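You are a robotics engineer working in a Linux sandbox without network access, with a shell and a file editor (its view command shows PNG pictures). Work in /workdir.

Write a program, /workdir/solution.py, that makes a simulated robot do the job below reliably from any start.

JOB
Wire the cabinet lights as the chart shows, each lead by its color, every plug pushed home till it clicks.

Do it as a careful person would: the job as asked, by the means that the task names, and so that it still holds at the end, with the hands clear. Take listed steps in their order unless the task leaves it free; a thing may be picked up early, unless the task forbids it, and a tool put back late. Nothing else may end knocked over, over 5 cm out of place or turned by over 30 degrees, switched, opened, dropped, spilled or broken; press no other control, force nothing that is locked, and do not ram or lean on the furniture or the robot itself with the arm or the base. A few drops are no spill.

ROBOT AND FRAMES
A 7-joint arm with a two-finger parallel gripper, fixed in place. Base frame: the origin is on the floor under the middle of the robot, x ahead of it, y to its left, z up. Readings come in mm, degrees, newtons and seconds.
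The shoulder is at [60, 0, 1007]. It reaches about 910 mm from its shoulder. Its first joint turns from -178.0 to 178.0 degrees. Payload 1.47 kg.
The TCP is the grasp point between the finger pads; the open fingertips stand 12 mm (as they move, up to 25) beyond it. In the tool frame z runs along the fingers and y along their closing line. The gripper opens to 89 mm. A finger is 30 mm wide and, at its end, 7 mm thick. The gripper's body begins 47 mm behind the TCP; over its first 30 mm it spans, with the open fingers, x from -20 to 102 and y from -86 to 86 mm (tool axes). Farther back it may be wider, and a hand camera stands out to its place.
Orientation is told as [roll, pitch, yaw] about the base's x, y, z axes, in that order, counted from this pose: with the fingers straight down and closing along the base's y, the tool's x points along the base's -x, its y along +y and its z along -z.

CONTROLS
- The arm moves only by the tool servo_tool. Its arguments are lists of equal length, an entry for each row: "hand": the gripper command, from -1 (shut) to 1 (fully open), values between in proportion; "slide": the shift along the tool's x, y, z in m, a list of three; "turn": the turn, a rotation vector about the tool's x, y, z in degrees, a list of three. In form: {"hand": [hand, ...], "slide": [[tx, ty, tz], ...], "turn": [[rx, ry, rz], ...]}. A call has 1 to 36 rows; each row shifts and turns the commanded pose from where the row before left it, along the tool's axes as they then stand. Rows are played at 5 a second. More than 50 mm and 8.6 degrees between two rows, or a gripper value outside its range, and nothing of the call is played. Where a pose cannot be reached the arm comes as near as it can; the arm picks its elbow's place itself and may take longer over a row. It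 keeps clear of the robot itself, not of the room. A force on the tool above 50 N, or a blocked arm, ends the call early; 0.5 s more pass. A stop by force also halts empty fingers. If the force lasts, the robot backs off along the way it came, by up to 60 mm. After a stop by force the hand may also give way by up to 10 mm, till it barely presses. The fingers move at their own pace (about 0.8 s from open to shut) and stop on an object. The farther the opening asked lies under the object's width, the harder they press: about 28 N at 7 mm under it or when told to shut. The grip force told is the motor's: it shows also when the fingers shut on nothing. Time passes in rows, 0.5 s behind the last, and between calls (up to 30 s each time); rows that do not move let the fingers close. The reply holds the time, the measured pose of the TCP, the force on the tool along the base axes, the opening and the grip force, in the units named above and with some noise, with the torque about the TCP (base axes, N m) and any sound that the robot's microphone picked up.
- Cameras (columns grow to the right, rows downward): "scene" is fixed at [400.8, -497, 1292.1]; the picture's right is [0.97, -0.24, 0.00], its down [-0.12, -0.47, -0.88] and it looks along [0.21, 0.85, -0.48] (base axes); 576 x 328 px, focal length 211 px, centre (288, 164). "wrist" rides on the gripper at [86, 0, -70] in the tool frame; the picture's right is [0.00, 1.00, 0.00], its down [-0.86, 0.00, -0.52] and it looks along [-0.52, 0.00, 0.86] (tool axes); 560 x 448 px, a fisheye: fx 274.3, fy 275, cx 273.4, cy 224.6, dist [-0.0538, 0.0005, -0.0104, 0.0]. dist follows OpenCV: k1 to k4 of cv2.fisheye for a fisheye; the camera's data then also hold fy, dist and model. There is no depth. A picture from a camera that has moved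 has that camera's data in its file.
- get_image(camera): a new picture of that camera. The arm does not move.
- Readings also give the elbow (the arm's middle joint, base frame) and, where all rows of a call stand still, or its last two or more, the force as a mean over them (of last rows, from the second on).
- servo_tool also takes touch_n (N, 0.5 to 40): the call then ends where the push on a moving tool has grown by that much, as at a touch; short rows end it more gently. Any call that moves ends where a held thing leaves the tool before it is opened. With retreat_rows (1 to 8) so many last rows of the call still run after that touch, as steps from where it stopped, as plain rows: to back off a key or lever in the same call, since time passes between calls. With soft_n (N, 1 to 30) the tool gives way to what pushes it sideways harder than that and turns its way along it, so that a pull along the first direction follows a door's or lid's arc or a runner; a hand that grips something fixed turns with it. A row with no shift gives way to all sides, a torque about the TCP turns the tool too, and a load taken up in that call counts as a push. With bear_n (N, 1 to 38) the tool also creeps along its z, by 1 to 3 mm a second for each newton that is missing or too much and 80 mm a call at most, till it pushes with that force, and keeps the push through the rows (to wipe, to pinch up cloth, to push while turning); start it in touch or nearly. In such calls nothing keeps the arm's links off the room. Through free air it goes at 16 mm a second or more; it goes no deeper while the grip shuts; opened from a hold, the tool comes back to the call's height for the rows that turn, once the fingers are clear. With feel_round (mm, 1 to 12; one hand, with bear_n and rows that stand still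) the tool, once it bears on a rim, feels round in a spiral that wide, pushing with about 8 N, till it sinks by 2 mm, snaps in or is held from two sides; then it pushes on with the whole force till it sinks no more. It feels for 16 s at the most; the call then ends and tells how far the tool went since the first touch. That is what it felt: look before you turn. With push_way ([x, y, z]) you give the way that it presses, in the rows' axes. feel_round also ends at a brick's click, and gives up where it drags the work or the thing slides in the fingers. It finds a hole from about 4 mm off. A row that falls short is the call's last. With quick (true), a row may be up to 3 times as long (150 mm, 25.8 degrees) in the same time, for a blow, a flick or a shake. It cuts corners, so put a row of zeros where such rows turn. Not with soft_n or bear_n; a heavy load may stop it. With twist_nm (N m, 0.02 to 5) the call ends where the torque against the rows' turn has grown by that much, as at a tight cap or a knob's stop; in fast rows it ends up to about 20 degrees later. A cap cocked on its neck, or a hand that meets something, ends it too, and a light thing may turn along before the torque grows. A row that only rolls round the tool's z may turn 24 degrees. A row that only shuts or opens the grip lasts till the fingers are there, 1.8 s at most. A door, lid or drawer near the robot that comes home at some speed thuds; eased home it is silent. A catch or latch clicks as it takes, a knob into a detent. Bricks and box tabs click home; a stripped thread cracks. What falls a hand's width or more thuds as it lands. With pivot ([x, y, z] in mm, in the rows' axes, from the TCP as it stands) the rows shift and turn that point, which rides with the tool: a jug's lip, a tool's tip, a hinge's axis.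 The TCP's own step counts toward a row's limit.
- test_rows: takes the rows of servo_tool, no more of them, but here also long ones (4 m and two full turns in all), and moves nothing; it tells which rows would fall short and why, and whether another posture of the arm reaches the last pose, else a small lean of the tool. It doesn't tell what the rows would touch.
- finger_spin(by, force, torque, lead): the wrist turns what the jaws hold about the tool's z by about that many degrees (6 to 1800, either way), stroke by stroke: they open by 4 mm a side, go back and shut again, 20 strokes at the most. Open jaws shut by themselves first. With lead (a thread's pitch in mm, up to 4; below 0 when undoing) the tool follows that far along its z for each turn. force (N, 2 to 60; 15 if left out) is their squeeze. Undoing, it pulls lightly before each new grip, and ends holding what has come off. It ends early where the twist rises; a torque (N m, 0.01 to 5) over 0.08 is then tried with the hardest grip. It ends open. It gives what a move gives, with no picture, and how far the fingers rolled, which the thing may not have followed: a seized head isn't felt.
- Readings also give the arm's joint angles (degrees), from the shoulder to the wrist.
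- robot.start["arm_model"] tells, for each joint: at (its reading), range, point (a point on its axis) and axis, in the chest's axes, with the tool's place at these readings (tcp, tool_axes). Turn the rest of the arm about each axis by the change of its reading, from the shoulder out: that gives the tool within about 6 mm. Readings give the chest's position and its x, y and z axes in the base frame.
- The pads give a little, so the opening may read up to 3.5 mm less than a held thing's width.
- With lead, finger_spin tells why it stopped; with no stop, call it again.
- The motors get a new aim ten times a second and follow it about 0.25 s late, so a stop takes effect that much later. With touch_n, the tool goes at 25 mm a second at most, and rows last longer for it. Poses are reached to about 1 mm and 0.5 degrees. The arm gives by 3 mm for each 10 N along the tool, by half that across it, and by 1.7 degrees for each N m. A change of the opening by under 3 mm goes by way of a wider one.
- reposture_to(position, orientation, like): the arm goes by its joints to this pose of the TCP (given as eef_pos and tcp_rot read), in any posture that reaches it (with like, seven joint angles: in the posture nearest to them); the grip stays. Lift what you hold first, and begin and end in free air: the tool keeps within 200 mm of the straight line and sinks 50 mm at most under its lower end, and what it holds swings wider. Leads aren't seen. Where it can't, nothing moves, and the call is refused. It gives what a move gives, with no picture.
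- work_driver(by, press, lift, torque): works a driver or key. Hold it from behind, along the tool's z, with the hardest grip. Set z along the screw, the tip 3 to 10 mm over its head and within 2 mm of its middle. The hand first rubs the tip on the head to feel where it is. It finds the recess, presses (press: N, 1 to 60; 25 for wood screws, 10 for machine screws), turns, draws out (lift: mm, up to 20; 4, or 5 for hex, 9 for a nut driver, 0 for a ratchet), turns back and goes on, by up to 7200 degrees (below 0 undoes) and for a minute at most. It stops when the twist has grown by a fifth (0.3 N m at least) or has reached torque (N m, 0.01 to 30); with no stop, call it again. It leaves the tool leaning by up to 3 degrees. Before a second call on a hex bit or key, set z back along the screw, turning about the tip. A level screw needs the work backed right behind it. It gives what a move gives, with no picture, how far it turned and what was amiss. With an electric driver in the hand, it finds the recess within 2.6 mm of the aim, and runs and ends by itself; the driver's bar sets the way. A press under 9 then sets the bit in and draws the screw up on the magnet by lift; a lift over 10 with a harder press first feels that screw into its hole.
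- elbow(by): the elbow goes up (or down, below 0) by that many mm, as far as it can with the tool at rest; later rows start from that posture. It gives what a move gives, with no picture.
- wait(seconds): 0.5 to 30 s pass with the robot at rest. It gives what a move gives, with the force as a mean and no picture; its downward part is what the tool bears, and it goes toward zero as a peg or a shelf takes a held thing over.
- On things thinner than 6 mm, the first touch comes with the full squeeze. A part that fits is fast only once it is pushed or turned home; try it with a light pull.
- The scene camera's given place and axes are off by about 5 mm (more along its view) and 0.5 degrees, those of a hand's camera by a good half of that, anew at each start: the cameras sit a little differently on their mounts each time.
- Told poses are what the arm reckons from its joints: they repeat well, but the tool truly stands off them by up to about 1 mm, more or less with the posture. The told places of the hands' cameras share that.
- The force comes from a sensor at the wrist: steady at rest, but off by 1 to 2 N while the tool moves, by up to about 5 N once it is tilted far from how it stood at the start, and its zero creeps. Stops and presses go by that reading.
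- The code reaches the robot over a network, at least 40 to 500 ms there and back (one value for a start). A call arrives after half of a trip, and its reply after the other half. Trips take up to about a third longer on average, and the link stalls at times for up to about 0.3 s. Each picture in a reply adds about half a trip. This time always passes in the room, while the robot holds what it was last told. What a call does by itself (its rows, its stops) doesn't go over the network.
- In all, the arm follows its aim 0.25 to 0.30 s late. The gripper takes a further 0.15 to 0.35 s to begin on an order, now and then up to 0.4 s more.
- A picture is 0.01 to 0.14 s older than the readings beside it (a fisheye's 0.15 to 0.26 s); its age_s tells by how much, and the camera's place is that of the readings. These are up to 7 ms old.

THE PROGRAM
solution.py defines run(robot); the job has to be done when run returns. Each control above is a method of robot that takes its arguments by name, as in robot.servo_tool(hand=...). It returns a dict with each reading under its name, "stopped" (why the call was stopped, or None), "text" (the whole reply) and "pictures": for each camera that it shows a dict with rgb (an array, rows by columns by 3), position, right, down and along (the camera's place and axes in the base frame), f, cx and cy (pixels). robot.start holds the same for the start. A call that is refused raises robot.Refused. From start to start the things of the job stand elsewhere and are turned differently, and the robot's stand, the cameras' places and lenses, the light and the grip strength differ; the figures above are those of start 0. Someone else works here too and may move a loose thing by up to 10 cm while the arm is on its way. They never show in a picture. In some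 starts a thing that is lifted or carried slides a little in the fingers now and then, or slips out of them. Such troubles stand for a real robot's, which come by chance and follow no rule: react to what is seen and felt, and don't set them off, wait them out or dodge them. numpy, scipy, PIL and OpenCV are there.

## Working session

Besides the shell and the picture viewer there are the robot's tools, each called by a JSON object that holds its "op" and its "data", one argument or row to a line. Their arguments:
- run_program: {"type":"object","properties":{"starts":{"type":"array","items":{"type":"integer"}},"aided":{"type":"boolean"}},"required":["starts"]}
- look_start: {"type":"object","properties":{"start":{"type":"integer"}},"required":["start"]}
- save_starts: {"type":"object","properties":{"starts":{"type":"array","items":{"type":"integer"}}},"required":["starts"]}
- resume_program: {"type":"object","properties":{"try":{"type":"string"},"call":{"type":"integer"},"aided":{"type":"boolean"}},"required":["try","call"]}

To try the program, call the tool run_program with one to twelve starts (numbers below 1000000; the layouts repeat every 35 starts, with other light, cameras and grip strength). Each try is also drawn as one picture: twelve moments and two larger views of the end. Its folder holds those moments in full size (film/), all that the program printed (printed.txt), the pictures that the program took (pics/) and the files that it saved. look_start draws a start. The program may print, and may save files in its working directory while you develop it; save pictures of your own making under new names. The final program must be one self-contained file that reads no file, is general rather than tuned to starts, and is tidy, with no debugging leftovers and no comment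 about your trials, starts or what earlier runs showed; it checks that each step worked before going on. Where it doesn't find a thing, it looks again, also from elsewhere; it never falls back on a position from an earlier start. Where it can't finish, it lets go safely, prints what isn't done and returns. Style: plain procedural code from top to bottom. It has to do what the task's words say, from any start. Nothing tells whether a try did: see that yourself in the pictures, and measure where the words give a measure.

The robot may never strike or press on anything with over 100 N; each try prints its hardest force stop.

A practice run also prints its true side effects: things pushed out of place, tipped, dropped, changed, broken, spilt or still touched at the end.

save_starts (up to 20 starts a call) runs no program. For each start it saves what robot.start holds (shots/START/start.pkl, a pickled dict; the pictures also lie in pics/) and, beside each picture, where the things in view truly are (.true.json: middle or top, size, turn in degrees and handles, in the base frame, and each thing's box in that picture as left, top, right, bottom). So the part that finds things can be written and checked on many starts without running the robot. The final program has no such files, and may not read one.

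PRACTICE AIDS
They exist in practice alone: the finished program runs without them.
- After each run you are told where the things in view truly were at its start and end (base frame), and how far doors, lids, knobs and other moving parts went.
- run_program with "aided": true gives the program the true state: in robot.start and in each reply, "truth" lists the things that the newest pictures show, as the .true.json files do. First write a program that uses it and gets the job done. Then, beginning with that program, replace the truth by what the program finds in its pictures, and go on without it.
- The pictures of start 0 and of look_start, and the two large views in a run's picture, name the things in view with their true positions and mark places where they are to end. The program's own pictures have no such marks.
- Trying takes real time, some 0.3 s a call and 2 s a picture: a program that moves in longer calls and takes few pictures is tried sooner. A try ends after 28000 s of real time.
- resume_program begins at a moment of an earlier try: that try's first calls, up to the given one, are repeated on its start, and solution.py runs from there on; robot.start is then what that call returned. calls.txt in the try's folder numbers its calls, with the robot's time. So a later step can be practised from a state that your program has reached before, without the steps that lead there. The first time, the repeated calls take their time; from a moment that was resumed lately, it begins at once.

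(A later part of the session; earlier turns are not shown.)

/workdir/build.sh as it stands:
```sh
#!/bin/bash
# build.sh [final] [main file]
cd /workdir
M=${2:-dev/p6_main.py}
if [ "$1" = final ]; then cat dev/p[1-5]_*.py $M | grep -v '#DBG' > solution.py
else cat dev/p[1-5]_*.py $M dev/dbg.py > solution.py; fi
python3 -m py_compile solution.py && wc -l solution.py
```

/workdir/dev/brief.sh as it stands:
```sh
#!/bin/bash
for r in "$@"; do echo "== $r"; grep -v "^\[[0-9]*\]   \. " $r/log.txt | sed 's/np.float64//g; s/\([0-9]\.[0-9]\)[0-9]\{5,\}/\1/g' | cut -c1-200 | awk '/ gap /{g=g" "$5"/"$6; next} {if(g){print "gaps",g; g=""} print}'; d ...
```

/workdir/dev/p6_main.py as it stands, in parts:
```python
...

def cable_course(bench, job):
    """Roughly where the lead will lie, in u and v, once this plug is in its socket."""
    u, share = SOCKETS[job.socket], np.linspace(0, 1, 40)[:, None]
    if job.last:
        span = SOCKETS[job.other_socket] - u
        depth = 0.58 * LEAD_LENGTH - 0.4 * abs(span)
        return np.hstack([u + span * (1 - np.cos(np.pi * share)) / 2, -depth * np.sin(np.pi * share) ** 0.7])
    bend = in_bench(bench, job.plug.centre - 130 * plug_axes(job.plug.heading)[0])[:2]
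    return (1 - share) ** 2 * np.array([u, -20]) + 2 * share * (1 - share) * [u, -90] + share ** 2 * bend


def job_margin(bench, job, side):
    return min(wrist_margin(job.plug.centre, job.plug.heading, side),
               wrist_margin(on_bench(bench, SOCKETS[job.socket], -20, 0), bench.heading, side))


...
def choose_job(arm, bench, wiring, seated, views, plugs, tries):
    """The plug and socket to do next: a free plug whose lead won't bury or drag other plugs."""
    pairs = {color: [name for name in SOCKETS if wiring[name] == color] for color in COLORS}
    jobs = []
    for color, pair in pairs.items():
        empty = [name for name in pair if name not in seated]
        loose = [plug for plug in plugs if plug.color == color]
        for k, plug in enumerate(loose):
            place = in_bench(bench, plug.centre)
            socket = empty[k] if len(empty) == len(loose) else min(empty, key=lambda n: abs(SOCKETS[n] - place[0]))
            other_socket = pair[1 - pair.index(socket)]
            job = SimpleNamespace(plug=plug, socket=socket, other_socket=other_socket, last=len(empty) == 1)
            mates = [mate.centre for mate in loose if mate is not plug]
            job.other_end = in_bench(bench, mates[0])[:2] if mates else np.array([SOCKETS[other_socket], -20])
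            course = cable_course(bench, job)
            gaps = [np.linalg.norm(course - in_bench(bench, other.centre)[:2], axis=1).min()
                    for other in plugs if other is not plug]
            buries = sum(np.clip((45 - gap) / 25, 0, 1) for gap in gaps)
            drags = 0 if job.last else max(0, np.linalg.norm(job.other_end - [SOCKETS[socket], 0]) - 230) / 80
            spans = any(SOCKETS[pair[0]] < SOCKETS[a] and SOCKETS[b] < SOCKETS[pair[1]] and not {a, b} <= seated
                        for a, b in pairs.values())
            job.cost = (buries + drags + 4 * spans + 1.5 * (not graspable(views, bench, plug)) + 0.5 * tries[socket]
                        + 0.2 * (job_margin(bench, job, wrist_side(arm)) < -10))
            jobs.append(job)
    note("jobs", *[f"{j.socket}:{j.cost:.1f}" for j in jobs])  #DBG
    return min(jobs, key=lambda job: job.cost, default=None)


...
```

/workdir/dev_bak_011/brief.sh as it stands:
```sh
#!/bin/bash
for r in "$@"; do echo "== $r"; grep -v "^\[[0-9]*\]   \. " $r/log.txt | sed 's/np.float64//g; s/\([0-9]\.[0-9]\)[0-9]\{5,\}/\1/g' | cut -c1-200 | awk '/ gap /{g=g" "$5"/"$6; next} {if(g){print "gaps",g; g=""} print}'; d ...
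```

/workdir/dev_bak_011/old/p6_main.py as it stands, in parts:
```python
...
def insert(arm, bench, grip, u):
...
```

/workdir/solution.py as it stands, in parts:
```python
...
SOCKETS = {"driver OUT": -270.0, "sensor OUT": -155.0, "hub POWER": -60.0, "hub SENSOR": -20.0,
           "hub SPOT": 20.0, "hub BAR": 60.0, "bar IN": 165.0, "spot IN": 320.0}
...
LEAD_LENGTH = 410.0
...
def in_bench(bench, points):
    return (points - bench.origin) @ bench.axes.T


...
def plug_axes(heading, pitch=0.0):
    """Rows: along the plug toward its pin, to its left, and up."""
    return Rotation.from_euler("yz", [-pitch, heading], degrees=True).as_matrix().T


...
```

View /workdir/tmp/show51.png

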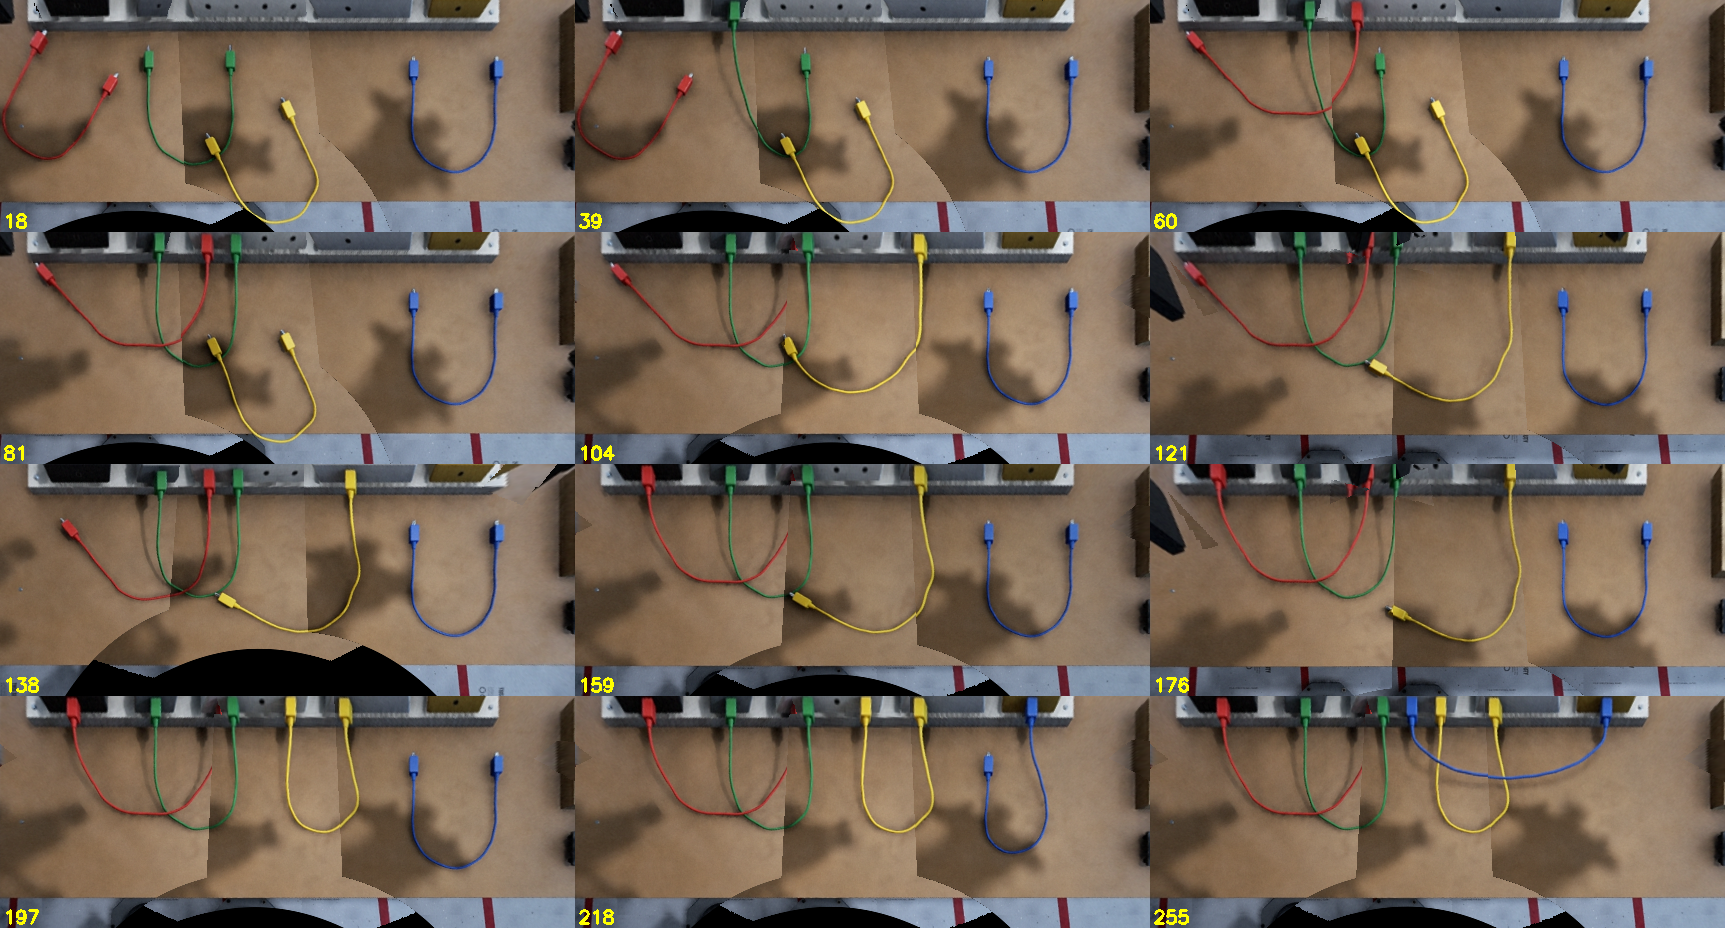

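View /workdir/tmp/show.png

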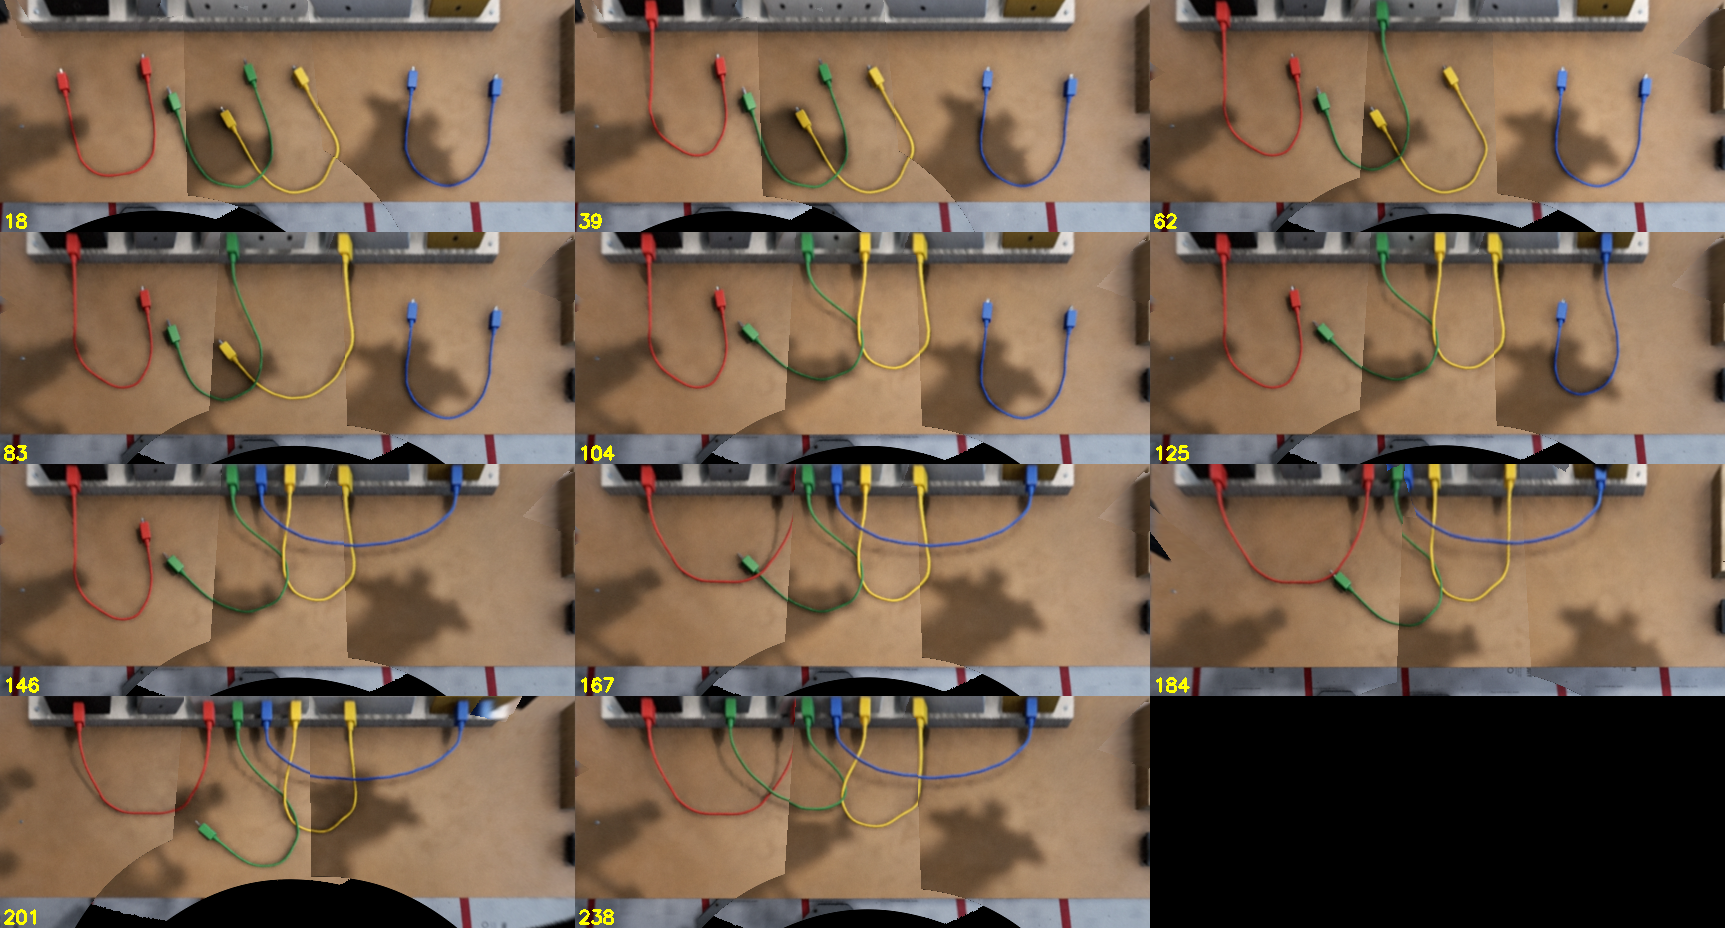

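```bash
cd /workdir && python3 - <<'E'
P6='dev/p6_main.py'
s=open(P6).read()
a=s.index("def cable_course"); b=s.index("def job_margin")
s=s[:a]+'''def burial(bench, job, other):
    """From 0 to 1: how surely this job's lead will come to lie on another plug, or close round it."""
    u, share = SOCKETS[job.socket], np.linspace(0, 1, 40)[:, None]
    place = in_bench(bench, other.centre)[:2]
    if job.last:
        span = SOCKETS[job.other_socket] - u
        depth = 0.58 * LEAD_LENGTH - 0.4 * abs(span)
        loop = np.hstack([u + span * (1 - np.cos(np.pi * share)) / 2, -depth * np.sin(np.pi * share) ** 0.7])
        gap = -cv2.pointPolygonTest(loop.astype(np.float32), place.tolist(), True)
    else:
        bend = in_bench(bench, job.plug.centre - 130 * plug_axes(job.plug.heading)[0])[:2]
        course = (1 - share) ** 2 * [u, -20] + 2 * share * (1 - share) * [u, -90] + share ** 2 * bend
        gap = np.linalg.norm(course - place, axis=1).min()
    return np.clip((45 - gap) / 25, 0, 1)


'''+s[b:]
old='''            course = cable_course(bench, job)
            gaps = [np.linalg.norm(course - in_bench(bench, other.centre)[:2], axis=1).min()
                    for other in plugs if other is not plug]
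            buries = sum(np.clip((45 - gap) / 25, 0, 1) for gap in gaps)
'''
assert old in s
s=s.replace(old,'''            buries = sum(burial(bench, job, other) for other in plugs if other is not plug)
''')
open(P6,'w').write(s)
E
./build.sh && python3 - <<'E'
import os; os.chdir('/workdir/tmp')
import sys; sys.path.insert(0,'/workdir')
import solution as S, numpy as np
from types import SimpleNamespace as N
b=N(origin=np.zeros(3),axes=np.eye(3),heading=90)
j=N(socket='hub SPOT',other_socket='spot IN',last=True,plug=N(centre=np.array([250,-84,7.]),heading=90))
print([float(S.burial(b,j,N(centre=np.array(p+[7.])))) for p in ([100,-52],[100,-200],[-30,-80],[170,-140])])
j.last=False
print([float(S.burial(b,j,N(centre=np.array(p+[7.])))) for p in ([100,-52],[100,-200],[-30,-80],[170,-140])])
E
```

```text
904 solution.py
[1.0, 0.0, 0.0, 0.9093246459960938]
[0.0, 0.0, 0.0, 0.8372681052151896]
```

{"op": "run_program", "data": {
  "starts": [1068,2119,3171,4222,5273,6324,7375,8426,9478,10531,11582,12608]
}}

```text
start 1068: the program ran to its end; ended at 18 s after 22 calls; force stops 0; side effects: none; picture: runs/013_start1068/film.png
truly, at the start (base frame, mm): red lead middle [329.0, 286.0, 744.0]; red plug middle [325.0, 409.0, 747.0], turned -31.0 degrees; red plug middle [439.0, 341.0, 747.0], turned -31.0 degrees; green lead middle [391.0, 266.0, 743.0]; green plug middle [387.0, 390.0, 747.0], turned -30.0 degrees; green plug middle [501.0, 324.0, 747.0], turned -30.0 degrees; yellow lead middle [513.0, 159.0, 743.0]; yellow plug middle [523.0, 281.0, 747.0], turned -37.0 degrees; yellow plug middle [628.0, 201.0, 747.0], turned -37.0 degrees; blue lead middle [659.0, 25.0, 743.0]; blue plug middle [648.0, 147.0, 747.0], turned -27.0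 degrees; blue plug middle [766.0, 86.0, 747.0], turned -27.0 degrees
truly, at the end (base frame, mm): red lead middle [329.0, 286.0, 744.0]; red plug middle [325.0, 409.0, 747.0], turned -31.0 degrees; red plug middle [439.0, 341.0, 747.0], turned -31.0 degrees; green lead middle [391.0, 266.0, 743.0]; green plug middle [387.0, 390.0, 747.0], turned -30.0 degrees; green plug middle [501.0, 324.0, 747.0], turned -30.0 degrees; yellow lead middle [513.0, 159.0, 743.0]; yellow plug middle [523.0, 281.0, 747.0], turned -37.0 degrees; yellow plug middle [628.0, 201.0, 747.0], turned -37.0 degrees; blue lead middle [659.0, 25.0, 743.0]; blue plug middle [648.0, 147.0, 747.0], turned -27.0 degrees; blue plug middle [766.0, 86.0, 747.0], turned -27.0 degrees
Nothing is wired: the chart could not be read.

start 2119: the program ran to its end; ended at 373 s after 231 calls; force stops 0; side effects: none; picture: runs/013_start2119/film.png
truly, at the start (base frame, mm): red lead middle [214.0, 338.0, 743.0]; red plug middle [228.0, 452.0, 747.0], turned -45.0 degrees; red plug middle [336.0, 379.0, 747.0], turned -42.0 degrees; green lead middle [265.0, 355.0, 743.0]; green plug middle [323.0, 465.0, 747.0], turned -59.0 degrees; green plug middle [390.0, 351.0, 747.0], turned -59.0 degrees; yellow lead middle [426.0, 271.0, 743.0]; yellow plug middle [460.0, 389.0, 747.0], turned -49.0 degrees; yellow plug middle [547.0, 290.0, 747.0], turned -49.0 degrees; blue lead middle [529.0, 107.0, 743.0]; blue plug middle [549.0, 228.0, 747.0], turned -42.0 degrees; blue plug middle [647.0, 140.0, 747.0], turned -42.0 degrees; wiring chart middle [559.0, 675.0, 873.0], turned -44.0 degrees
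truly, at the end (base frame, mm): red lead middle [279.0, 468.0, 759.0]; red plug middle [270.0, 609.0, 776.0], turned -45.0 degrees; red plug middle [418.0, 461.0, 776.0], turned -45.0 degrees; green lead middle [327.0, 410.0, 757.0]; green plug middle [353.0, 530.0, 776.0], turned -45.0 degrees; green plug middle [448.0, 434.0, 776.0], turned -45.0 degrees; yellow lead middle [467.0, 268.0, 756.0]; yellow plug middle [503.0, 376.0, 776.0], turned -45.0 degrees; blue lead middle [533.0, 250.0, 768.0]; blue plug middle [475.0, 404.0, 776.0], turned -45.0 degrees; blue plug middle [687.0, 192.0, 776.0], turned -45.0 degrees; wiring chart middle [559.0, 675.0, 873.0], turned -44.0 degrees
All eight plugs are home.

start 3171: the program ran to its end; ended at 440 s after 247 calls; force stops 0; side effects: none; picture: runs/013_start3171/film.png
truly, at the start (base frame, mm): red lead middle [127.0, 446.0, 743.0]; red plug middle [177.0, 558.0, 747.0], turned -56.0 degrees; red plug middle [250.0, 449.0, 747.0], turned -56.0 degrees; green lead middle [354.0, 246.0, 743.0]; green plug middle [357.0, 370.0, 747.0], turned -34.0 degrees; green plug middle [467.0, 297.0, 747.0], turned -34.0 degrees; yellow lead middle [416.0, 194.0, 744.0]; yellow plug middle [406.0, 316.0, 747.0], turned -28.0 degrees; yellow plug middle [522.0, 254.0, 747.0], turned -28.0 degrees; blue lead middle [417.0, -21.0, 736.0]; blue plug middle [420.0, 101.0, 747.0], turned -34.0 degrees; blue plug middle [530.0, 26.0, 747.0], turned -34.0 degrees; wiring chart middle [548.0, 605.0, 873.0], turned -51.0 degrees
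truly, at the end (base frame, mm): red lead middle [243.0, 434.0, 757.0]; red plug middle [235.0, 574.0, 776.0], turned -45.0 degrees; red plug middle [383.0, 425.0, 776.0], turned -45.0 degrees; green lead middle [309.0, 361.0, 756.0]; green plug middle [318.0, 494.0, 776.0], turned -44.0 degrees; green plug middle [413.0, 398.0, 776.0], turned -44.0 degrees; yellow lead middle [430.0, 236.0, 756.0]; yellow plug middle [468.0, 341.0, 776.0], turned -45.0 degrees; yellow plug middle [542.0, 266.0, 776.0], turned -45.0 degrees; blue lead middle [497.0, 215.0, 768.0]; blue plug middle [440.0, 369.0, 776.0], turned -45.0 degrees; blue plug middle [652.0, 157.0, 776.0], turned -45.0 degrees; wiring chart middle [548.0, 605.0, 873.0], turned -51.0 degrees
All eight plugs are home.

start 4222: the program ran to its end; ended at 343 s after 211 calls; force stops 0; side effects: none; picture: runs/013_start4222/film.png
truly, at the start (base frame, mm): red lead middle [169.0, 554.0, 743.0]; red plug middle [213.0, 669.0, 747.0], turned -54.0 degrees; red plug middle [292.0, 563.0, 747.0], turned -54.0 degrees; green lead middle [386.0, 291.0, 743.0]; green plug middle [404.0, 415.0, 747.0], turned -41.0 degrees; green plug middle [505.0, 329.0, 747.0], turned -41.0 degrees; yellow lead middle [412.0, 306.0, 744.0]; yellow plug middle [471.0, 422.0, 747.0], turned -54.0 degrees; yellow plug middle [529.0, 298.0, 747.0], turned -58.0 degrees; blue lead middle [627.0, 133.0, 743.0]; blue plug middle [675.0, 245.0, 747.0], turned -56.0 degrees; blue plug middle [749.0, 136.0, 747.0], turned -56.0 degrees
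truly, at the end (base frame, mm): red lead middle [314.0, 505.0, 756.0]; red plug middle [305.0, 645.0, 776.0], turned -45.0 degrees; red plug middle [454.0, 496.0, 776.0], turned -45.0 degrees; green lead middle [397.0, 429.0, 759.0]; green plug middle [388.0, 565.0, 776.0], turned -45.0 degrees; green plug middle [484.0, 470.0, 776.0], turned -45.0 degrees; yellow lead middle [491.0, 321.0, 757.0]; yellow plug middle [539.0, 411.0, 776.0], turned -45.0 degrees; yellow plug middle [613.0, 337.0, 776.0], turned -45.0 degrees; blue lead middle [568.0, 286.0, 767.0]; blue plug middle [510.0, 440.0, 776.0], turned -45.0 degrees; blue plug middle [722.0, 228.0, 776.0], turned -45.0 degrees; wiring chart middle [706.0, 621.0, 873.0], turned -48.0 degrees
All eight plugs are home.

start 5273: the program ran to its end; ended at 351 s after 211 calls; force stops 0; side effects: none; picture: runs/013_start5273/film.png
truly, at the start (base frame, mm): red lead middle [242.0, 495.0, 743.0]; red plug middle [282.0, 611.0, 747.0], turned -52.0 degrees; red plug middle [364.0, 508.0, 747.0], turned -52.0 degrees; green lead middle [368.0, 388.0, 743.0]; green plug middle [466.0, 465.0, 747.0], turned -84.0 degrees; green plug middle [480.0, 334.0, 747.0], turned -84.0 degrees; yellow lead middle [463.0, 288.0, 743.0]; yellow plug middle [495.0, 406.0, 747.0], turned -48.0 degrees; yellow plug middle [584.0, 309.0, 747.0], turned -48.0 degrees; blue lead middle [622.0, -15.0, 742.0]; blue plug middle [589.0, 103.0, 747.0], turned -17.0 degrees; blue plug middle [715.0, 65.0, 747.0], turned -17.0 degrees
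truly, at the end (base frame, mm): red lead middle [384.0, 434.0, 757.0]; red plug middle [376.0, 574.0, 776.0], turned -45.0 degrees; red plug middle [524.0, 425.0, 776.0], turned -45.0 degrees; green lead middle [470.0, 358.0, 760.0]; green plug middle [459.0, 494.0, 776.0], turned -45.0 degrees; green plug middle [554.0, 399.0, 776.0], turned -45.0 degrees; yellow lead middle [563.0, 249.0, 757.0]; yellow plug middle [609.0, 341.0, 776.0], turned -45.0 degrees; yellow plug middle [684.0, 266.0, 776.0], turned -45.0 degrees; blue lead middle [639.0, 215.0, 768.0]; blue plug middle [581.0, 369.0, 776.0], turned -45.0 degrees; blue plug middle [793.0, 157.0, 776.0], turned -45.0 degrees; wiring chart middle [738.0, 583.0, 873.0], turned -58.0 degrees
All eight plugs are home.

start 6324: the program ran to its end; ended at 490 s after 264 calls; force stops 0; side effects: none; picture: runs/013_start6324/film.png
truly, at the start (base frame, mm): red lead middle [290.0, 397.0, 743.0]; red plug middle [370.0, 490.0, 747.0], turned -73.0 degrees; red plug middle [408.0, 364.0, 747.0], turned -73.0 degrees; green lead middle [461.0, 243.0, 743.0]; green plug middle [505.0, 363.0, 747.0], turned -46.0 degrees; green plug middle [580.0, 257.0, 747.0], turned -52.0 degrees; yellow lead middle [477.0, 255.0, 744.0]; yellow plug middle [452.0, 372.0, 747.0], turned -21.0 degrees; yellow plug middle [586.0, 326.0, 747.0], turned -31.0 degrees; blue lead middle [621.0, 139.0, 743.0]; blue plug middle [657.0, 257.0, 747.0], turned -50.0 degrees; blue plug middle [743.0, 156.0, 747.0], turned -50.0 degrees
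truly, at the end (base frame, mm): red lead middle [384.0, 434.0, 756.0]; red plug middle [376.0, 574.0, 776.0], turned -45.0 degrees; red plug middle [524.0, 426.0, 776.0], turned -45.0 degrees; green lead middle [456.0, 360.0, 759.0]; green plug middle [459.0, 494.0, 776.0], turned -45.0 degrees; green plug middle [554.0, 399.0, 776.0], turned -45.0 degrees; yellow lead middle [558.0, 262.0, 758.0]; yellow plug middle [609.0, 341.0, 776.0], turned -45.0 degrees; yellow plug middle [684.0, 266.0, 776.0], turned -45.0 degrees; blue lead middle [639.0, 216.0, 767.0]; blue plug middle [581.0, 369.0, 776.0], turned -45.0 degrees; blue plug middle [793.0, 157.0, 776.0], turned -45.0 degrees; wiring chart middle [806.0, 536.0, 873.0], turned -59.0 degrees
All eight plugs are home.

start 7375: the program ran to its end; ended at 435 s after 284 calls; force stops 0; side effects: none; picture: runs/013_start7375/film.png
truly, at the start (base frame, mm): red lead middle [362.0, 315.0, 743.0]; red plug middle [398.0, 433.0, 747.0], turned -49.0 degrees; red plug middle [483.0, 332.0, 747.0], turned -50.0 degrees; green lead middle [365.0, 241.0, 744.0]; green plug middle [382.0, 363.0, 747.0], turned -41.0 degrees; green plug middle [485.0, 279.0, 747.0], turned -41.0 degrees; yellow lead middle [517.0, 54.0, 743.0]; yellow plug middle [490.0, 174.0, 747.0], turned -20.0 degrees; yellow plug middle [614.0, 128.0, 747.0], turned -20.0 degrees; blue lead middle [768.0, -53.0, 743.0]; blue plug middle [732.0, 65.0, 747.0], turned -16.0 degrees; blue plug middle [859.0, 29.0, 747.0], turned -16.0 degrees
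truly, at the end (base frame, mm): red lead middle [384.0, 364.0, 756.0]; red plug middle [376.0, 503.0, 776.0], turned -45.0 degrees; red plug middle [524.0, 355.0, 776.0], turned -45.0 degrees; green lead middle [433.0, 303.0, 758.0]; green plug middle [459.0, 424.0, 776.0], turned -45.0 degrees; green plug middle [554.0, 328.0, 776.0], turned -45.0 degrees; yellow lead middle [573.0, 161.0, 758.0]; yellow plug middle [609.0, 270.0, 776.0], turned -45.0 degrees; yellow plug middle [684.0, 196.0, 776.0], turned -45.0 degrees; blue lead middle [774.0, -29.0, 751.0]; blue plug middle [793.0, 86.0, 776.0], turned -45.0 degrees; blue plug middle [859.0, 29.0, 747.0], turned -16.0 degrees; wiring chart middle [765.0, 443.0, 873.0], turned -41.0 degrees
Not plugged in: blue in hub SPOT

start 8426: the program ran to its end; ended at 399 s after 236 calls; force stops 0; side effects: none; picture: runs/013_start8426/film.png
truly, at the start (base frame, mm): red lead middle [122.0, 528.0, 743.0]; red plug middle [160.0, 644.0, 747.0], turned -51.0 degrees; red plug middle [244.0, 542.0, 747.0], turned -51.0 degrees; green lead middle [334.0, 228.0, 744.0]; green plug middle [353.0, 349.0, 747.0], turned -40.0 degrees; green plug middle [455.0, 265.0, 747.0], turned -46.0 degrees; yellow lead middle [357.0, 248.0, 743.0]; yellow plug middle [425.0, 349.0, 747.0], turned -66.0 degrees; yellow plug middle [478.0, 227.0, 747.0], turned -64.0 degrees; blue lead middle [509.0, 76.0, 743.0]; blue plug middle [542.0, 194.0, 747.0], turned -48.0 degrees; blue plug middle [630.0, 96.0, 747.0], turned -48.0 degrees; wiring chart middle [533.0, 605.0, 873.0], turned -41.0 degrees
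truly, at the end (base frame, mm): red lead middle [243.0, 433.0, 759.0]; red plug middle [234.0, 574.0, 776.0], turned -45.0 degrees; red plug middle [383.0, 426.0, 776.0], turned -45.0 degrees; green lead middle [292.0, 374.0, 757.0]; green plug middle [317.0, 494.0, 776.0], turned -45.0 degrees; green plug middle [413.0, 399.0, 776.0], turned -45.0 degrees; yellow lead middle [431.0, 233.0, 756.0]; yellow plug middle [468.0, 341.0, 776.0], turned -45.0 degrees; yellow plug middle [542.0, 267.0, 776.0], turned -45.0 degrees; blue lead middle [497.0, 215.0, 768.0]; blue plug middle [439.0, 369.0, 776.0], turned -45.0 degrees; blue plug middle [652.0, 157.0, 776.0], turned -45.0 degrees; wiring chart middle [533.0, 605.0, 873.0], turned -41.0 degrees
All eight plugs are home.

start 9478: the program ran to its end; ended at 570 s after 315 calls; force stops 0; side effects: none; picture: runs/013_start9478/film.png
truly, at the start (base frame, mm): red lead middle [138.0, 532.0, 743.0]; red plug middle [179.0, 648.0, 747.0], turned -52.0 degrees; red plug middle [261.0, 543.0, 747.0], turned -52.0 degrees; green lead middle [363.0, 212.0, 744.0]; green plug middle [375.0, 337.0, 747.0], turned -38.0 degrees; green plug middle [479.0, 255.0, 747.0], turned -37.0 degrees; yellow lead middle [430.0, 264.0, 743.0]; yellow plug middle [485.0, 373.0, 747.0], turned -60.0 degrees; yellow plug middle [552.0, 260.0, 747.0], turned -60.0 degrees; blue lead middle [392.0, 106.0, 741.0]; blue plug middle [414.0, 227.0, 747.0], turned -45.0 degrees; blue plug middle [511.0, 136.0, 747.0], turned -43.0 degrees
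truly, at the end (base frame, mm): red lead middle [272.0, 479.0, 756.0]; red plug middle [270.0, 609.0, 776.0], turned -45.0 degrees; red plug middle [418.0, 461.0, 776.0], turned -46.0 degrees; green lead middle [319.0, 428.0, 757.0]; green plug middle [353.0, 530.0, 776.0], turned -45.0 degrees; green plug middle [448.0, 434.0, 775.0], turned -45.0 degrees; yellow lead middle [461.0, 276.0, 756.0]; yellow plug middle [503.0, 376.0, 776.0], turned -45.0 degrees; yellow plug middle [577.0, 302.0, 776.0], turned -45.0 degrees; blue lead middle [533.0, 250.0, 767.0]; blue plug middle [475.0, 404.0, 776.0], turned -45.0 degrees; blue plug middle [687.0, 192.0, 776.0], turned -45.0 degrees; wiring chart middle [727.0, 533.0, 873.0], turned -58.0 degrees
All eight plugs are home.

start 10531: the program ran to its end; ended at 405 s after 213 calls; force stops 0; side effects: none; picture: runs/013_start10531/film.png
truly, at the start (base frame, mm): red lead middle [278.0, 464.0, 743.0]; red plug middle [318.0, 580.0, 747.0], turned -52.0 degrees; red plug middle [400.0, 477.0, 747.0], turned -52.0 degrees; green lead middle [422.0, 254.0, 744.0]; green plug middle [499.0, 352.0, 747.0], turned -70.0 degrees; green plug middle [543.0, 228.0, 747.0], turned -70.0 degrees; yellow lead middle [496.0, 204.0, 743.0]; yellow plug middle [550.0, 314.0, 747.0], turned -59.0 degrees; blue lead middle [616.0, 56.0, 743.0]; blue plug middle [737.0, 31.0, 747.0], turned -69.0 degrees
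truly, at the end (base frame, mm): red lead middle [384.0, 434.0, 756.0]; red plug middle [376.0, 574.0, 776.0], turned -45.0 degrees; red plug middle [524.0, 426.0, 776.0], turned -45.0 degrees; green lead middle [433.0, 374.0, 758.0]; green plug middle [459.0, 494.0, 776.0], turned -45.0 degrees; green plug middle [554.0, 399.0, 776.0], turned -45.0 degrees; yellow lead middle [573.0, 232.0, 756.0]; yellow plug middle [609.0, 341.0, 776.0], turned -45.0 degrees; yellow plug middle [684.0, 267.0, 776.0], turned -45.0 degrees; blue lead middle [639.0, 215.0, 767.0]; blue plug middle [581.0, 369.0, 776.0], turned -45.0 degrees; blue plug middle [793.0, 157.0, 776.0], turned -45.0 degrees; wiring chart middle [720.0, 616.0, 873.0], turned -29.0 degrees
All eight plugs are home.

start 11582: the program ran to its end; ended at 480 s after 243 calls; force stops 0; side effects: none; picture: runs/013_start11582/film.png
truly, at the start (base frame, mm): red lead middle [270.0, 360.0, 743.0]; red plug middle [315.0, 474.0, 747.0], turned -54.0 degrees; red plug middle [393.0, 367.0, 747.0], turned -54.0 degrees; green lead middle [444.0, 283.0, 744.0]; green plug middle [473.0, 398.0, 747.0], turned -42.0 degrees; green plug middle [572.0, 311.0, 747.0], turned -42.0 degrees; yellow lead middle [518.0, 197.0, 743.0]; yellow plug middle [492.0, 317.0, 747.0], turned -20.0 degrees; yellow plug middle [616.0, 271.0, 747.0], turned -20.0 degrees; blue lead middle [459.0, 113.0, 741.0]; blue plug middle [488.0, 232.0, 747.0], turned -46.0 degrees
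truly, at the end (base frame, mm): red lead middle [349.0, 470.0, 756.0]; red plug middle [341.0, 609.0, 776.0], turned -45.0 degrees; red plug middle [489.0, 461.0, 776.0], turned -45.0 degrees; green lead middle [390.0, 417.0, 759.0]; green plug middle [423.0, 530.0, 776.0], turned -45.0 degrees; green plug middle [519.0, 434.0, 776.0], turned -45.0 degrees; yellow lead middle [542.0, 261.0, 756.0]; yellow plug middle [574.0, 375.0, 776.0], turned -42.0 degrees; yellow plug middle [648.0, 302.0, 776.0], turned -45.0 degrees; blue lead middle [603.0, 250.0, 767.0]; blue plug middle [545.0, 404.0, 775.0], turned -45.0 degrees; blue plug middle [758.0, 192.0, 776.0], turned -45.0 degrees; wiring chart middle [777.0, 555.0, 873.0], turned -57.0 degrees
All eight plugs are home.

start 12608: the program ran to its end; ended at 438 s after 213 calls; force stops 0; side effects: none; picture: runs/013_start12608/film.png
truly, at the start (base frame, mm): red lead middle [163.0, 416.0, 743.0]; red plug middle [202.0, 532.0, 747.0], turned -51.0 degrees; red plug middle [285.0, 429.0, 747.0], turned -51.0 degrees; green lead middle [426.0, 234.0, 743.0]; green plug middle [428.0, 359.0, 747.0], turned -33.0 degrees; green plug middle [539.0, 287.0, 747.0], turned -33.0 degrees; yellow lead middle [417.0, 166.0, 744.0]; yellow plug middle [462.0, 280.0, 747.0], turned -53.0 degrees; yellow plug middle [540.0, 173.0, 747.0], turned -55.0 degrees; blue lead middle [584.0, 40.0, 743.0]; blue plug middle [623.0, 157.0, 747.0], turned -51.0 degrees; blue plug middle [706.0, 55.0, 747.0], turned -51.0 degrees
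truly, at the end (base frame, mm): red lead middle [314.0, 434.0, 756.0]; red plug middle [305.0, 574.0, 776.0], turned -45.0 degrees; red plug middle [454.0, 426.0, 776.0], turned -45.0 degrees; green lead middle [376.0, 365.0, 757.0]; green plug middle [388.0, 494.0, 776.0], turned -45.0 degrees; green plug middle [484.0, 399.0, 776.0], turned -45.0 degrees; yellow lead middle [486.0, 273.0, 761.0]; yellow plug middle [538.0, 341.0, 776.0], turned -45.0 degrees; yellow plug middle [613.0, 267.0, 776.0], turned -45.0 degrees; blue lead middle [568.0, 215.0, 767.0]; blue plug middle [510.0, 369.0, 776.0], turned -45.0 degrees; blue plug middle [722.0, 157.0, 776.0], turned -45.0 degrees; wiring chart middle [634.0, 632.0, 873.0], turned -34.0 degrees
All eight plugs are home.
```

```bash
cd /workdir && for r in runs/013_*; do echo "== $r j3 $(grep -o ' j -\?[0-9]* ' $r/log.txt | awk '{print $2}' | sort -n | sed -n '1p;$p' | xargs)"; dev/brief.sh $r | grep -E "PULL|LAY|FEEL|PICK|PRESS|gaps|False|REFU" | cut -c1-220; grep -h "out of reach" $r/log.txt | cut -c1-250; grep -h "stopped" $r/log.txt | grep -v "snap" | grep -v "w 1[78]\.. 0\.. " | cut -c1-250; done; cat runs/013_start1068/log.txt | cut -c1-250; python3 dev/viz.py v runs/013_start1068 chart 0,100 0,0,560,448 1
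```

```text
== runs/013_start10531 j3 -26 38
gaps  -1.5/0.85 -1.0/0.87 -0.5/0.87 -0.75/0.86 -1.0/0.83 0.0/0.84 -0.25/0.86 -1.25/0.89
== runs/013_start1068 j3 66 70
[7]   . servo 7  t=9.9 [223.2 458.9 890. ] [0.1, -16.6, 83.0] F [-0.2 -0.1  0.3] w 88.8 0.1 j 70 116 {'out of reach': "row 2 (row 2: the arm would meet the robot's body; short by 40.0 mm an"}
[9]   . servo 10  t=11.2 [241.8 450.3 886.2] [0.5, -16.4, 80.7] F [-0.1 -0.3  0.3] w 88.8 0.0 j 66 117 {'out of reach': "row 1 (row 1: the arm would meet the robot's body; short by 20.0 mm an"}
[11]   . servo 14  t=12.1 [242.9 449.6 886.6] [0.6, -16.4, 80.7] F [-0.1 -0.2  0.3] w 88.8 0.1 j 66 116 {'out of reach': "row 1 (row 1: the arm would meet the robot's body; short by 42.0 mm an"}
[13]   . servo 10  t=13.2 [-277.1 -196.8  147.2] [0.5, -16.4, 80.7] F [ 0.  -0.3  0.5] w 88.8 0.0 j 66 116 {'out of reach': "row 1 (row 1: the arm would meet the robot's body; short by 45.0 mm an"}
[15]   . servo 9  t=14.5 [-277.1 -196.8  147.2] [0.5, -16.4, 80.7] F [-0.1 -0.4  0.4] w 88.8 0.0 j 66 116 {'out of reach': "row 1 (row 1: the arm would meet the robot's body; short by 39.0 mm an"}
[17]   . servo 12  t=15.8 [-277.1 -196.8  147.2] [0.6, -16.4, 80.7] F [-0.1 -0.1  0.4] w 88.8 0.0 j 66 116 {'out of reach': "row 1 (row 1: the arm would meet the robot's body; short by 43.0 mm an"}
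[19]   . servo 9  t=17.1 [-277.1 -196.8  147.2] [0.6, -16.4, 80.7] F [-0.1 -0.2  0.4] w 88.8 0.0 j 66 116 {'out of reach': "row 1 (row 1: the arm would meet the robot's body; short by 44.0 mm an"}
[21]   . servo 10  t=18.3 [-277.1 -196.8  147.2] [0.6, -16.4, 80.7] F [-0.1 -0.3  0.5] w 88.8 0.1 j 66 116 {'out of reach': "row 1 (row 1: the arm would meet the robot's body; short by 42.0 mm an"}
== runs/013_start11582 j3 -22 39
[173] PULL FREE blue 58.0 [ 117.4 -208.7    3. ] [ 164.8 -242.1    3. ] 54.83
[190] PULL FREE blue 40.0 [ 155.3 -213.1    3. ] [ 187.4 -237.     3. ] 53.34
gaps  -0.75/0.86 -1.25/0.87 -0.25/0.85 -0.75/0.86 -0.25/0.86 0.25/0.76 0.0/0.87 -1.25/0.89
[179]   . servo 15 {'touch_n': 5} t=360.9 [ 162.6 -238.6   40.4] [0.1, -0.3, 99.7] F [-1.5  4.  -0.1] w 2.6 27.9 j 1 99 {'stopped': 'row 15: the force on the tool changed by as much as was asked; the com'}
== runs/013_start12608 j3 -58 75
gaps  -1.5/0.85 -1.25/0.87 0.0/0.87 -0.25/0.87 -0.25/0.83 0.25/0.85 0.0/0.83 -0.5/0.86
== runs/013_start2119 j3 -52 45
[108] job red driver OUT 1 {1: (-43.0), -1: (43.0)} False
[116] LAY DOWN [-270.  -70.    8.] 18.42
gaps  -1.5/0.85 -0.25/0.83 0.0/0.83 -0.5/0.85 -1.25/0.85 -0.25/0.87 -0.5/0.85 -0.5/0.87
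== runs/013_start3171 j3 -26 56
[133] PULL FREE yellow 112.0 [   9.7 -163.5    3. ] [  83.  -248.2    3. ] -139.14
[150] PULL FREE yellow 40.0 [  36.8 -185.1    3. ] [  59.6 -217.9    3. ] -145.16
gaps  -2.0/0.84 -0.25/0.87 0.0/0.88 -0.25/0.88 -0.5/0.85 -0.5/0.86 -0.5/0.86 -1.25/0.86
[139]   . servo 26 {'touch_n': 5} t=245.6 [  77.7 -242.5   39.3] [0.2, 0.1, -94.1] F [ 0.6 -0.5 -0.1] w 2.3 27.5 j 19 -58 {'stopped': 'row 26: the force on the tool changed by as much as was asked; the com'}
== runs/013_start4222 j3 -72 43
gaps  -1.25/0.83 -0.5/0.86 0.5/0.87 -0.5/0.89 -1.25/0.86 0.0/0.87 0.5/0.86 0.25/0.85
== runs/013_start5273 j3 -40 39
gaps  -1.5/0.84 -1.0/0.87 -0.75/0.88 -0.75/0.89 -1.25/0.88 -0.75/0.89 -0.5/0.88 -0.5/0.86
== runs/013_start6324 j3 -54 31
[112] PULL FREE green 40.0 [ -47.1 -109.7    3. ] [ -61.  -147.2    3. ] -20.27
[150] PULL FREE yellow 40.0 [ 74.2 -74.8   3. ] [  92.1 -110.7    3. ] -153.54
[211] PULL FREE blue 88.0 [ 159.7 -125.     3. ] [ 182.7 -209.9    3. ] 15.11
gaps  -1.5/0.85 -0.75/0.88 0.0/0.87 -0.25/0.85 -0.25/0.84 0.0/0.86 -0.25/0.86 -0.75/0.89
== runs/013_start7375 j3 -76 28
gaps  -1.5/0.86 -0.75/0.87 -0.25/0.87 -0.5/0.86 -3.0/0.0 -3.0/0.0 -3.0/0.0 0.0/0.86 -0.25/0.85 -1.5/0.88
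gaps  -1.25/0.86 -0.5/0.87 0.0/0.86 -0.5/0.87 -3.0/0.0 -3.0/0.0 -3.0/0.0 0.25/0.86 0.0/0.87 -1.0/0.86
== runs/013_start8426 j3 -57 54
[177] PULL FREE red 40.0 [-317.3  -44.8    3. ] [-284.8  -68.1    3. ] -125.53
gaps  -1.25/0.84 -0.25/0.86 -0.25/0.85 -0.75/0.88 -1.25/0.85 0.0/0.88 -0.5/0.88 -1.0/0.89
== runs/013_start9478 j3 -43 110
[108] PULL FREE green 154.0 [  18.8 -162.1    3. ] [-114.9  -85.6    3. ] -119.79
[171] PULL FREE blue 124.0 [ 137.4 -174.4    3. ] [ 261.4 -173.     3. ] 90.65
[188] PULL FREE green 52.0 [  96.6 -134.3    3. ] [  44.8 -138.2    3. ] 94.32
[205] PULL FREE green 64.0 [  33.4 -148.9    3. ] [ -28.1 -166.8    3. ] 106.22
[222] PULL FREE blue 46.0 [ 133.  -151.6    3. ] [ 169.3 -179.9    3. ] 52.09
[260] PULL FREE green 46.0 [  -4.5 -159.     3. ] [ -42.6 -184.7    3. ] 123.92
gaps  -1.0/0.84 -0.25/0.79 -0.25/0.83 0.0/0.84 -1.5/0.84 -0.5/0.86 -0.5/0.84 -1.25/0.84
[1]   . servo 13  t=3.2 [360.8 360.  907. ] [-0.1, -18.0, 61.8] F [-0.2  0.2  0.4] w 88.8 0.1 j 68 115 
[3]   . servo 7  t=5.4 [486.6 198.8 906.7] [0.1, -18.1, 37.3] F [0.  0.  0.1] w 88.8 0.1 j 70 114 
[5]   . servo 11  t=8.3 [181.8 454.8 907.9] [0.1, -17.7, 87.1] F [-0.3 -0.2  0.5] w 88.8 0.1 j 66 115 
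[7]   . servo 7  t=9.9 [223.2 458.9 890. ] [0.1, -16.6, 83.0] F [-0.2 -0.1  0.3] w 88.8 0.1 j 70 116 {'out of reach': "row 2 (row 2: the arm would meet the robot's body; short by 40.0 mm an"}
[9]   . servo 10  t=11.2 [241.8 450.3 886.2] [0.5, -16.4, 80.7] F [-0.1 -0.3  0.3] w 88.8 0.0 j 66 117 {'out of reach': "row 1 (row 1: the arm would meet the robot's body; short by 20.0 mm an"}
[11]   . servo 14  t=12.1 [242.9 449.6 886.6] [0.6, -16.4, 80.7] F [-0.1 -0.2  0.3] w 88.8 0.1 j 66 116 {'out of reach': "row 1 (row 1: the arm would meet the robot's body; short by 42.0 mm an"}
[12] strip [131.  686.5 739.4] 44.99 [3.1 1.9 6.1 0.1 0.  0. ] 6
[13]   . servo 10  t=13.2 [-277.1 -196.8  147.2] [0.5, -16.4, 80.7] F [ 0.  -0.3  0.5] w 88.8 0.0 j 66 116 {'out of reach': "row 1 (row 1: the arm would meet the robot's body; short by 45.0 mm an"}
[14] chart []
[15]   . servo 9  t=14.5 [-277.1 -196.8  147.2] [0.5, -16.4, 80.7] F [-0.1 -0.4  0.4] w 88.8 0.0 j 66 116 {'out of reach': "row 1 (row 1: the arm would meet the robot's body; short by 39.0 mm an"}
[16] chart []
[17]   . servo 12  t=15.8 [-277.1 -196.8  147.2] [0.6, -16.4, 80.7] F [-0.1 -0.1  0.4] w 88.8 0.0 j 66 116 {'out of reach': "row 1 (row 1: the arm would meet the robot's body; short by 43.0 mm an"}
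[18] chart []
[19]   . servo 9  t=17.1 [-277.1 -196.8  147.2] [0.6, -16.4, 80.7] F [-0.1 -0.2  0.4] w 88.8 0.0 j 66 116 {'out of reach': "row 1 (row 1: the arm would meet the robot's body; short by 44.0 mm an"}
[20] chart []
[21]   . servo 10  t=18.3 [-277.1 -196.8  147.2] [0.6, -16.4, 80.7] F [-0.1 -0.3  0.5] w 88.8 0.1 j 66 116 {'out of reach': "row 1 (row 1: the arm would meet the robot's body; short by 42.0 mm an"}
[22] chart []
```

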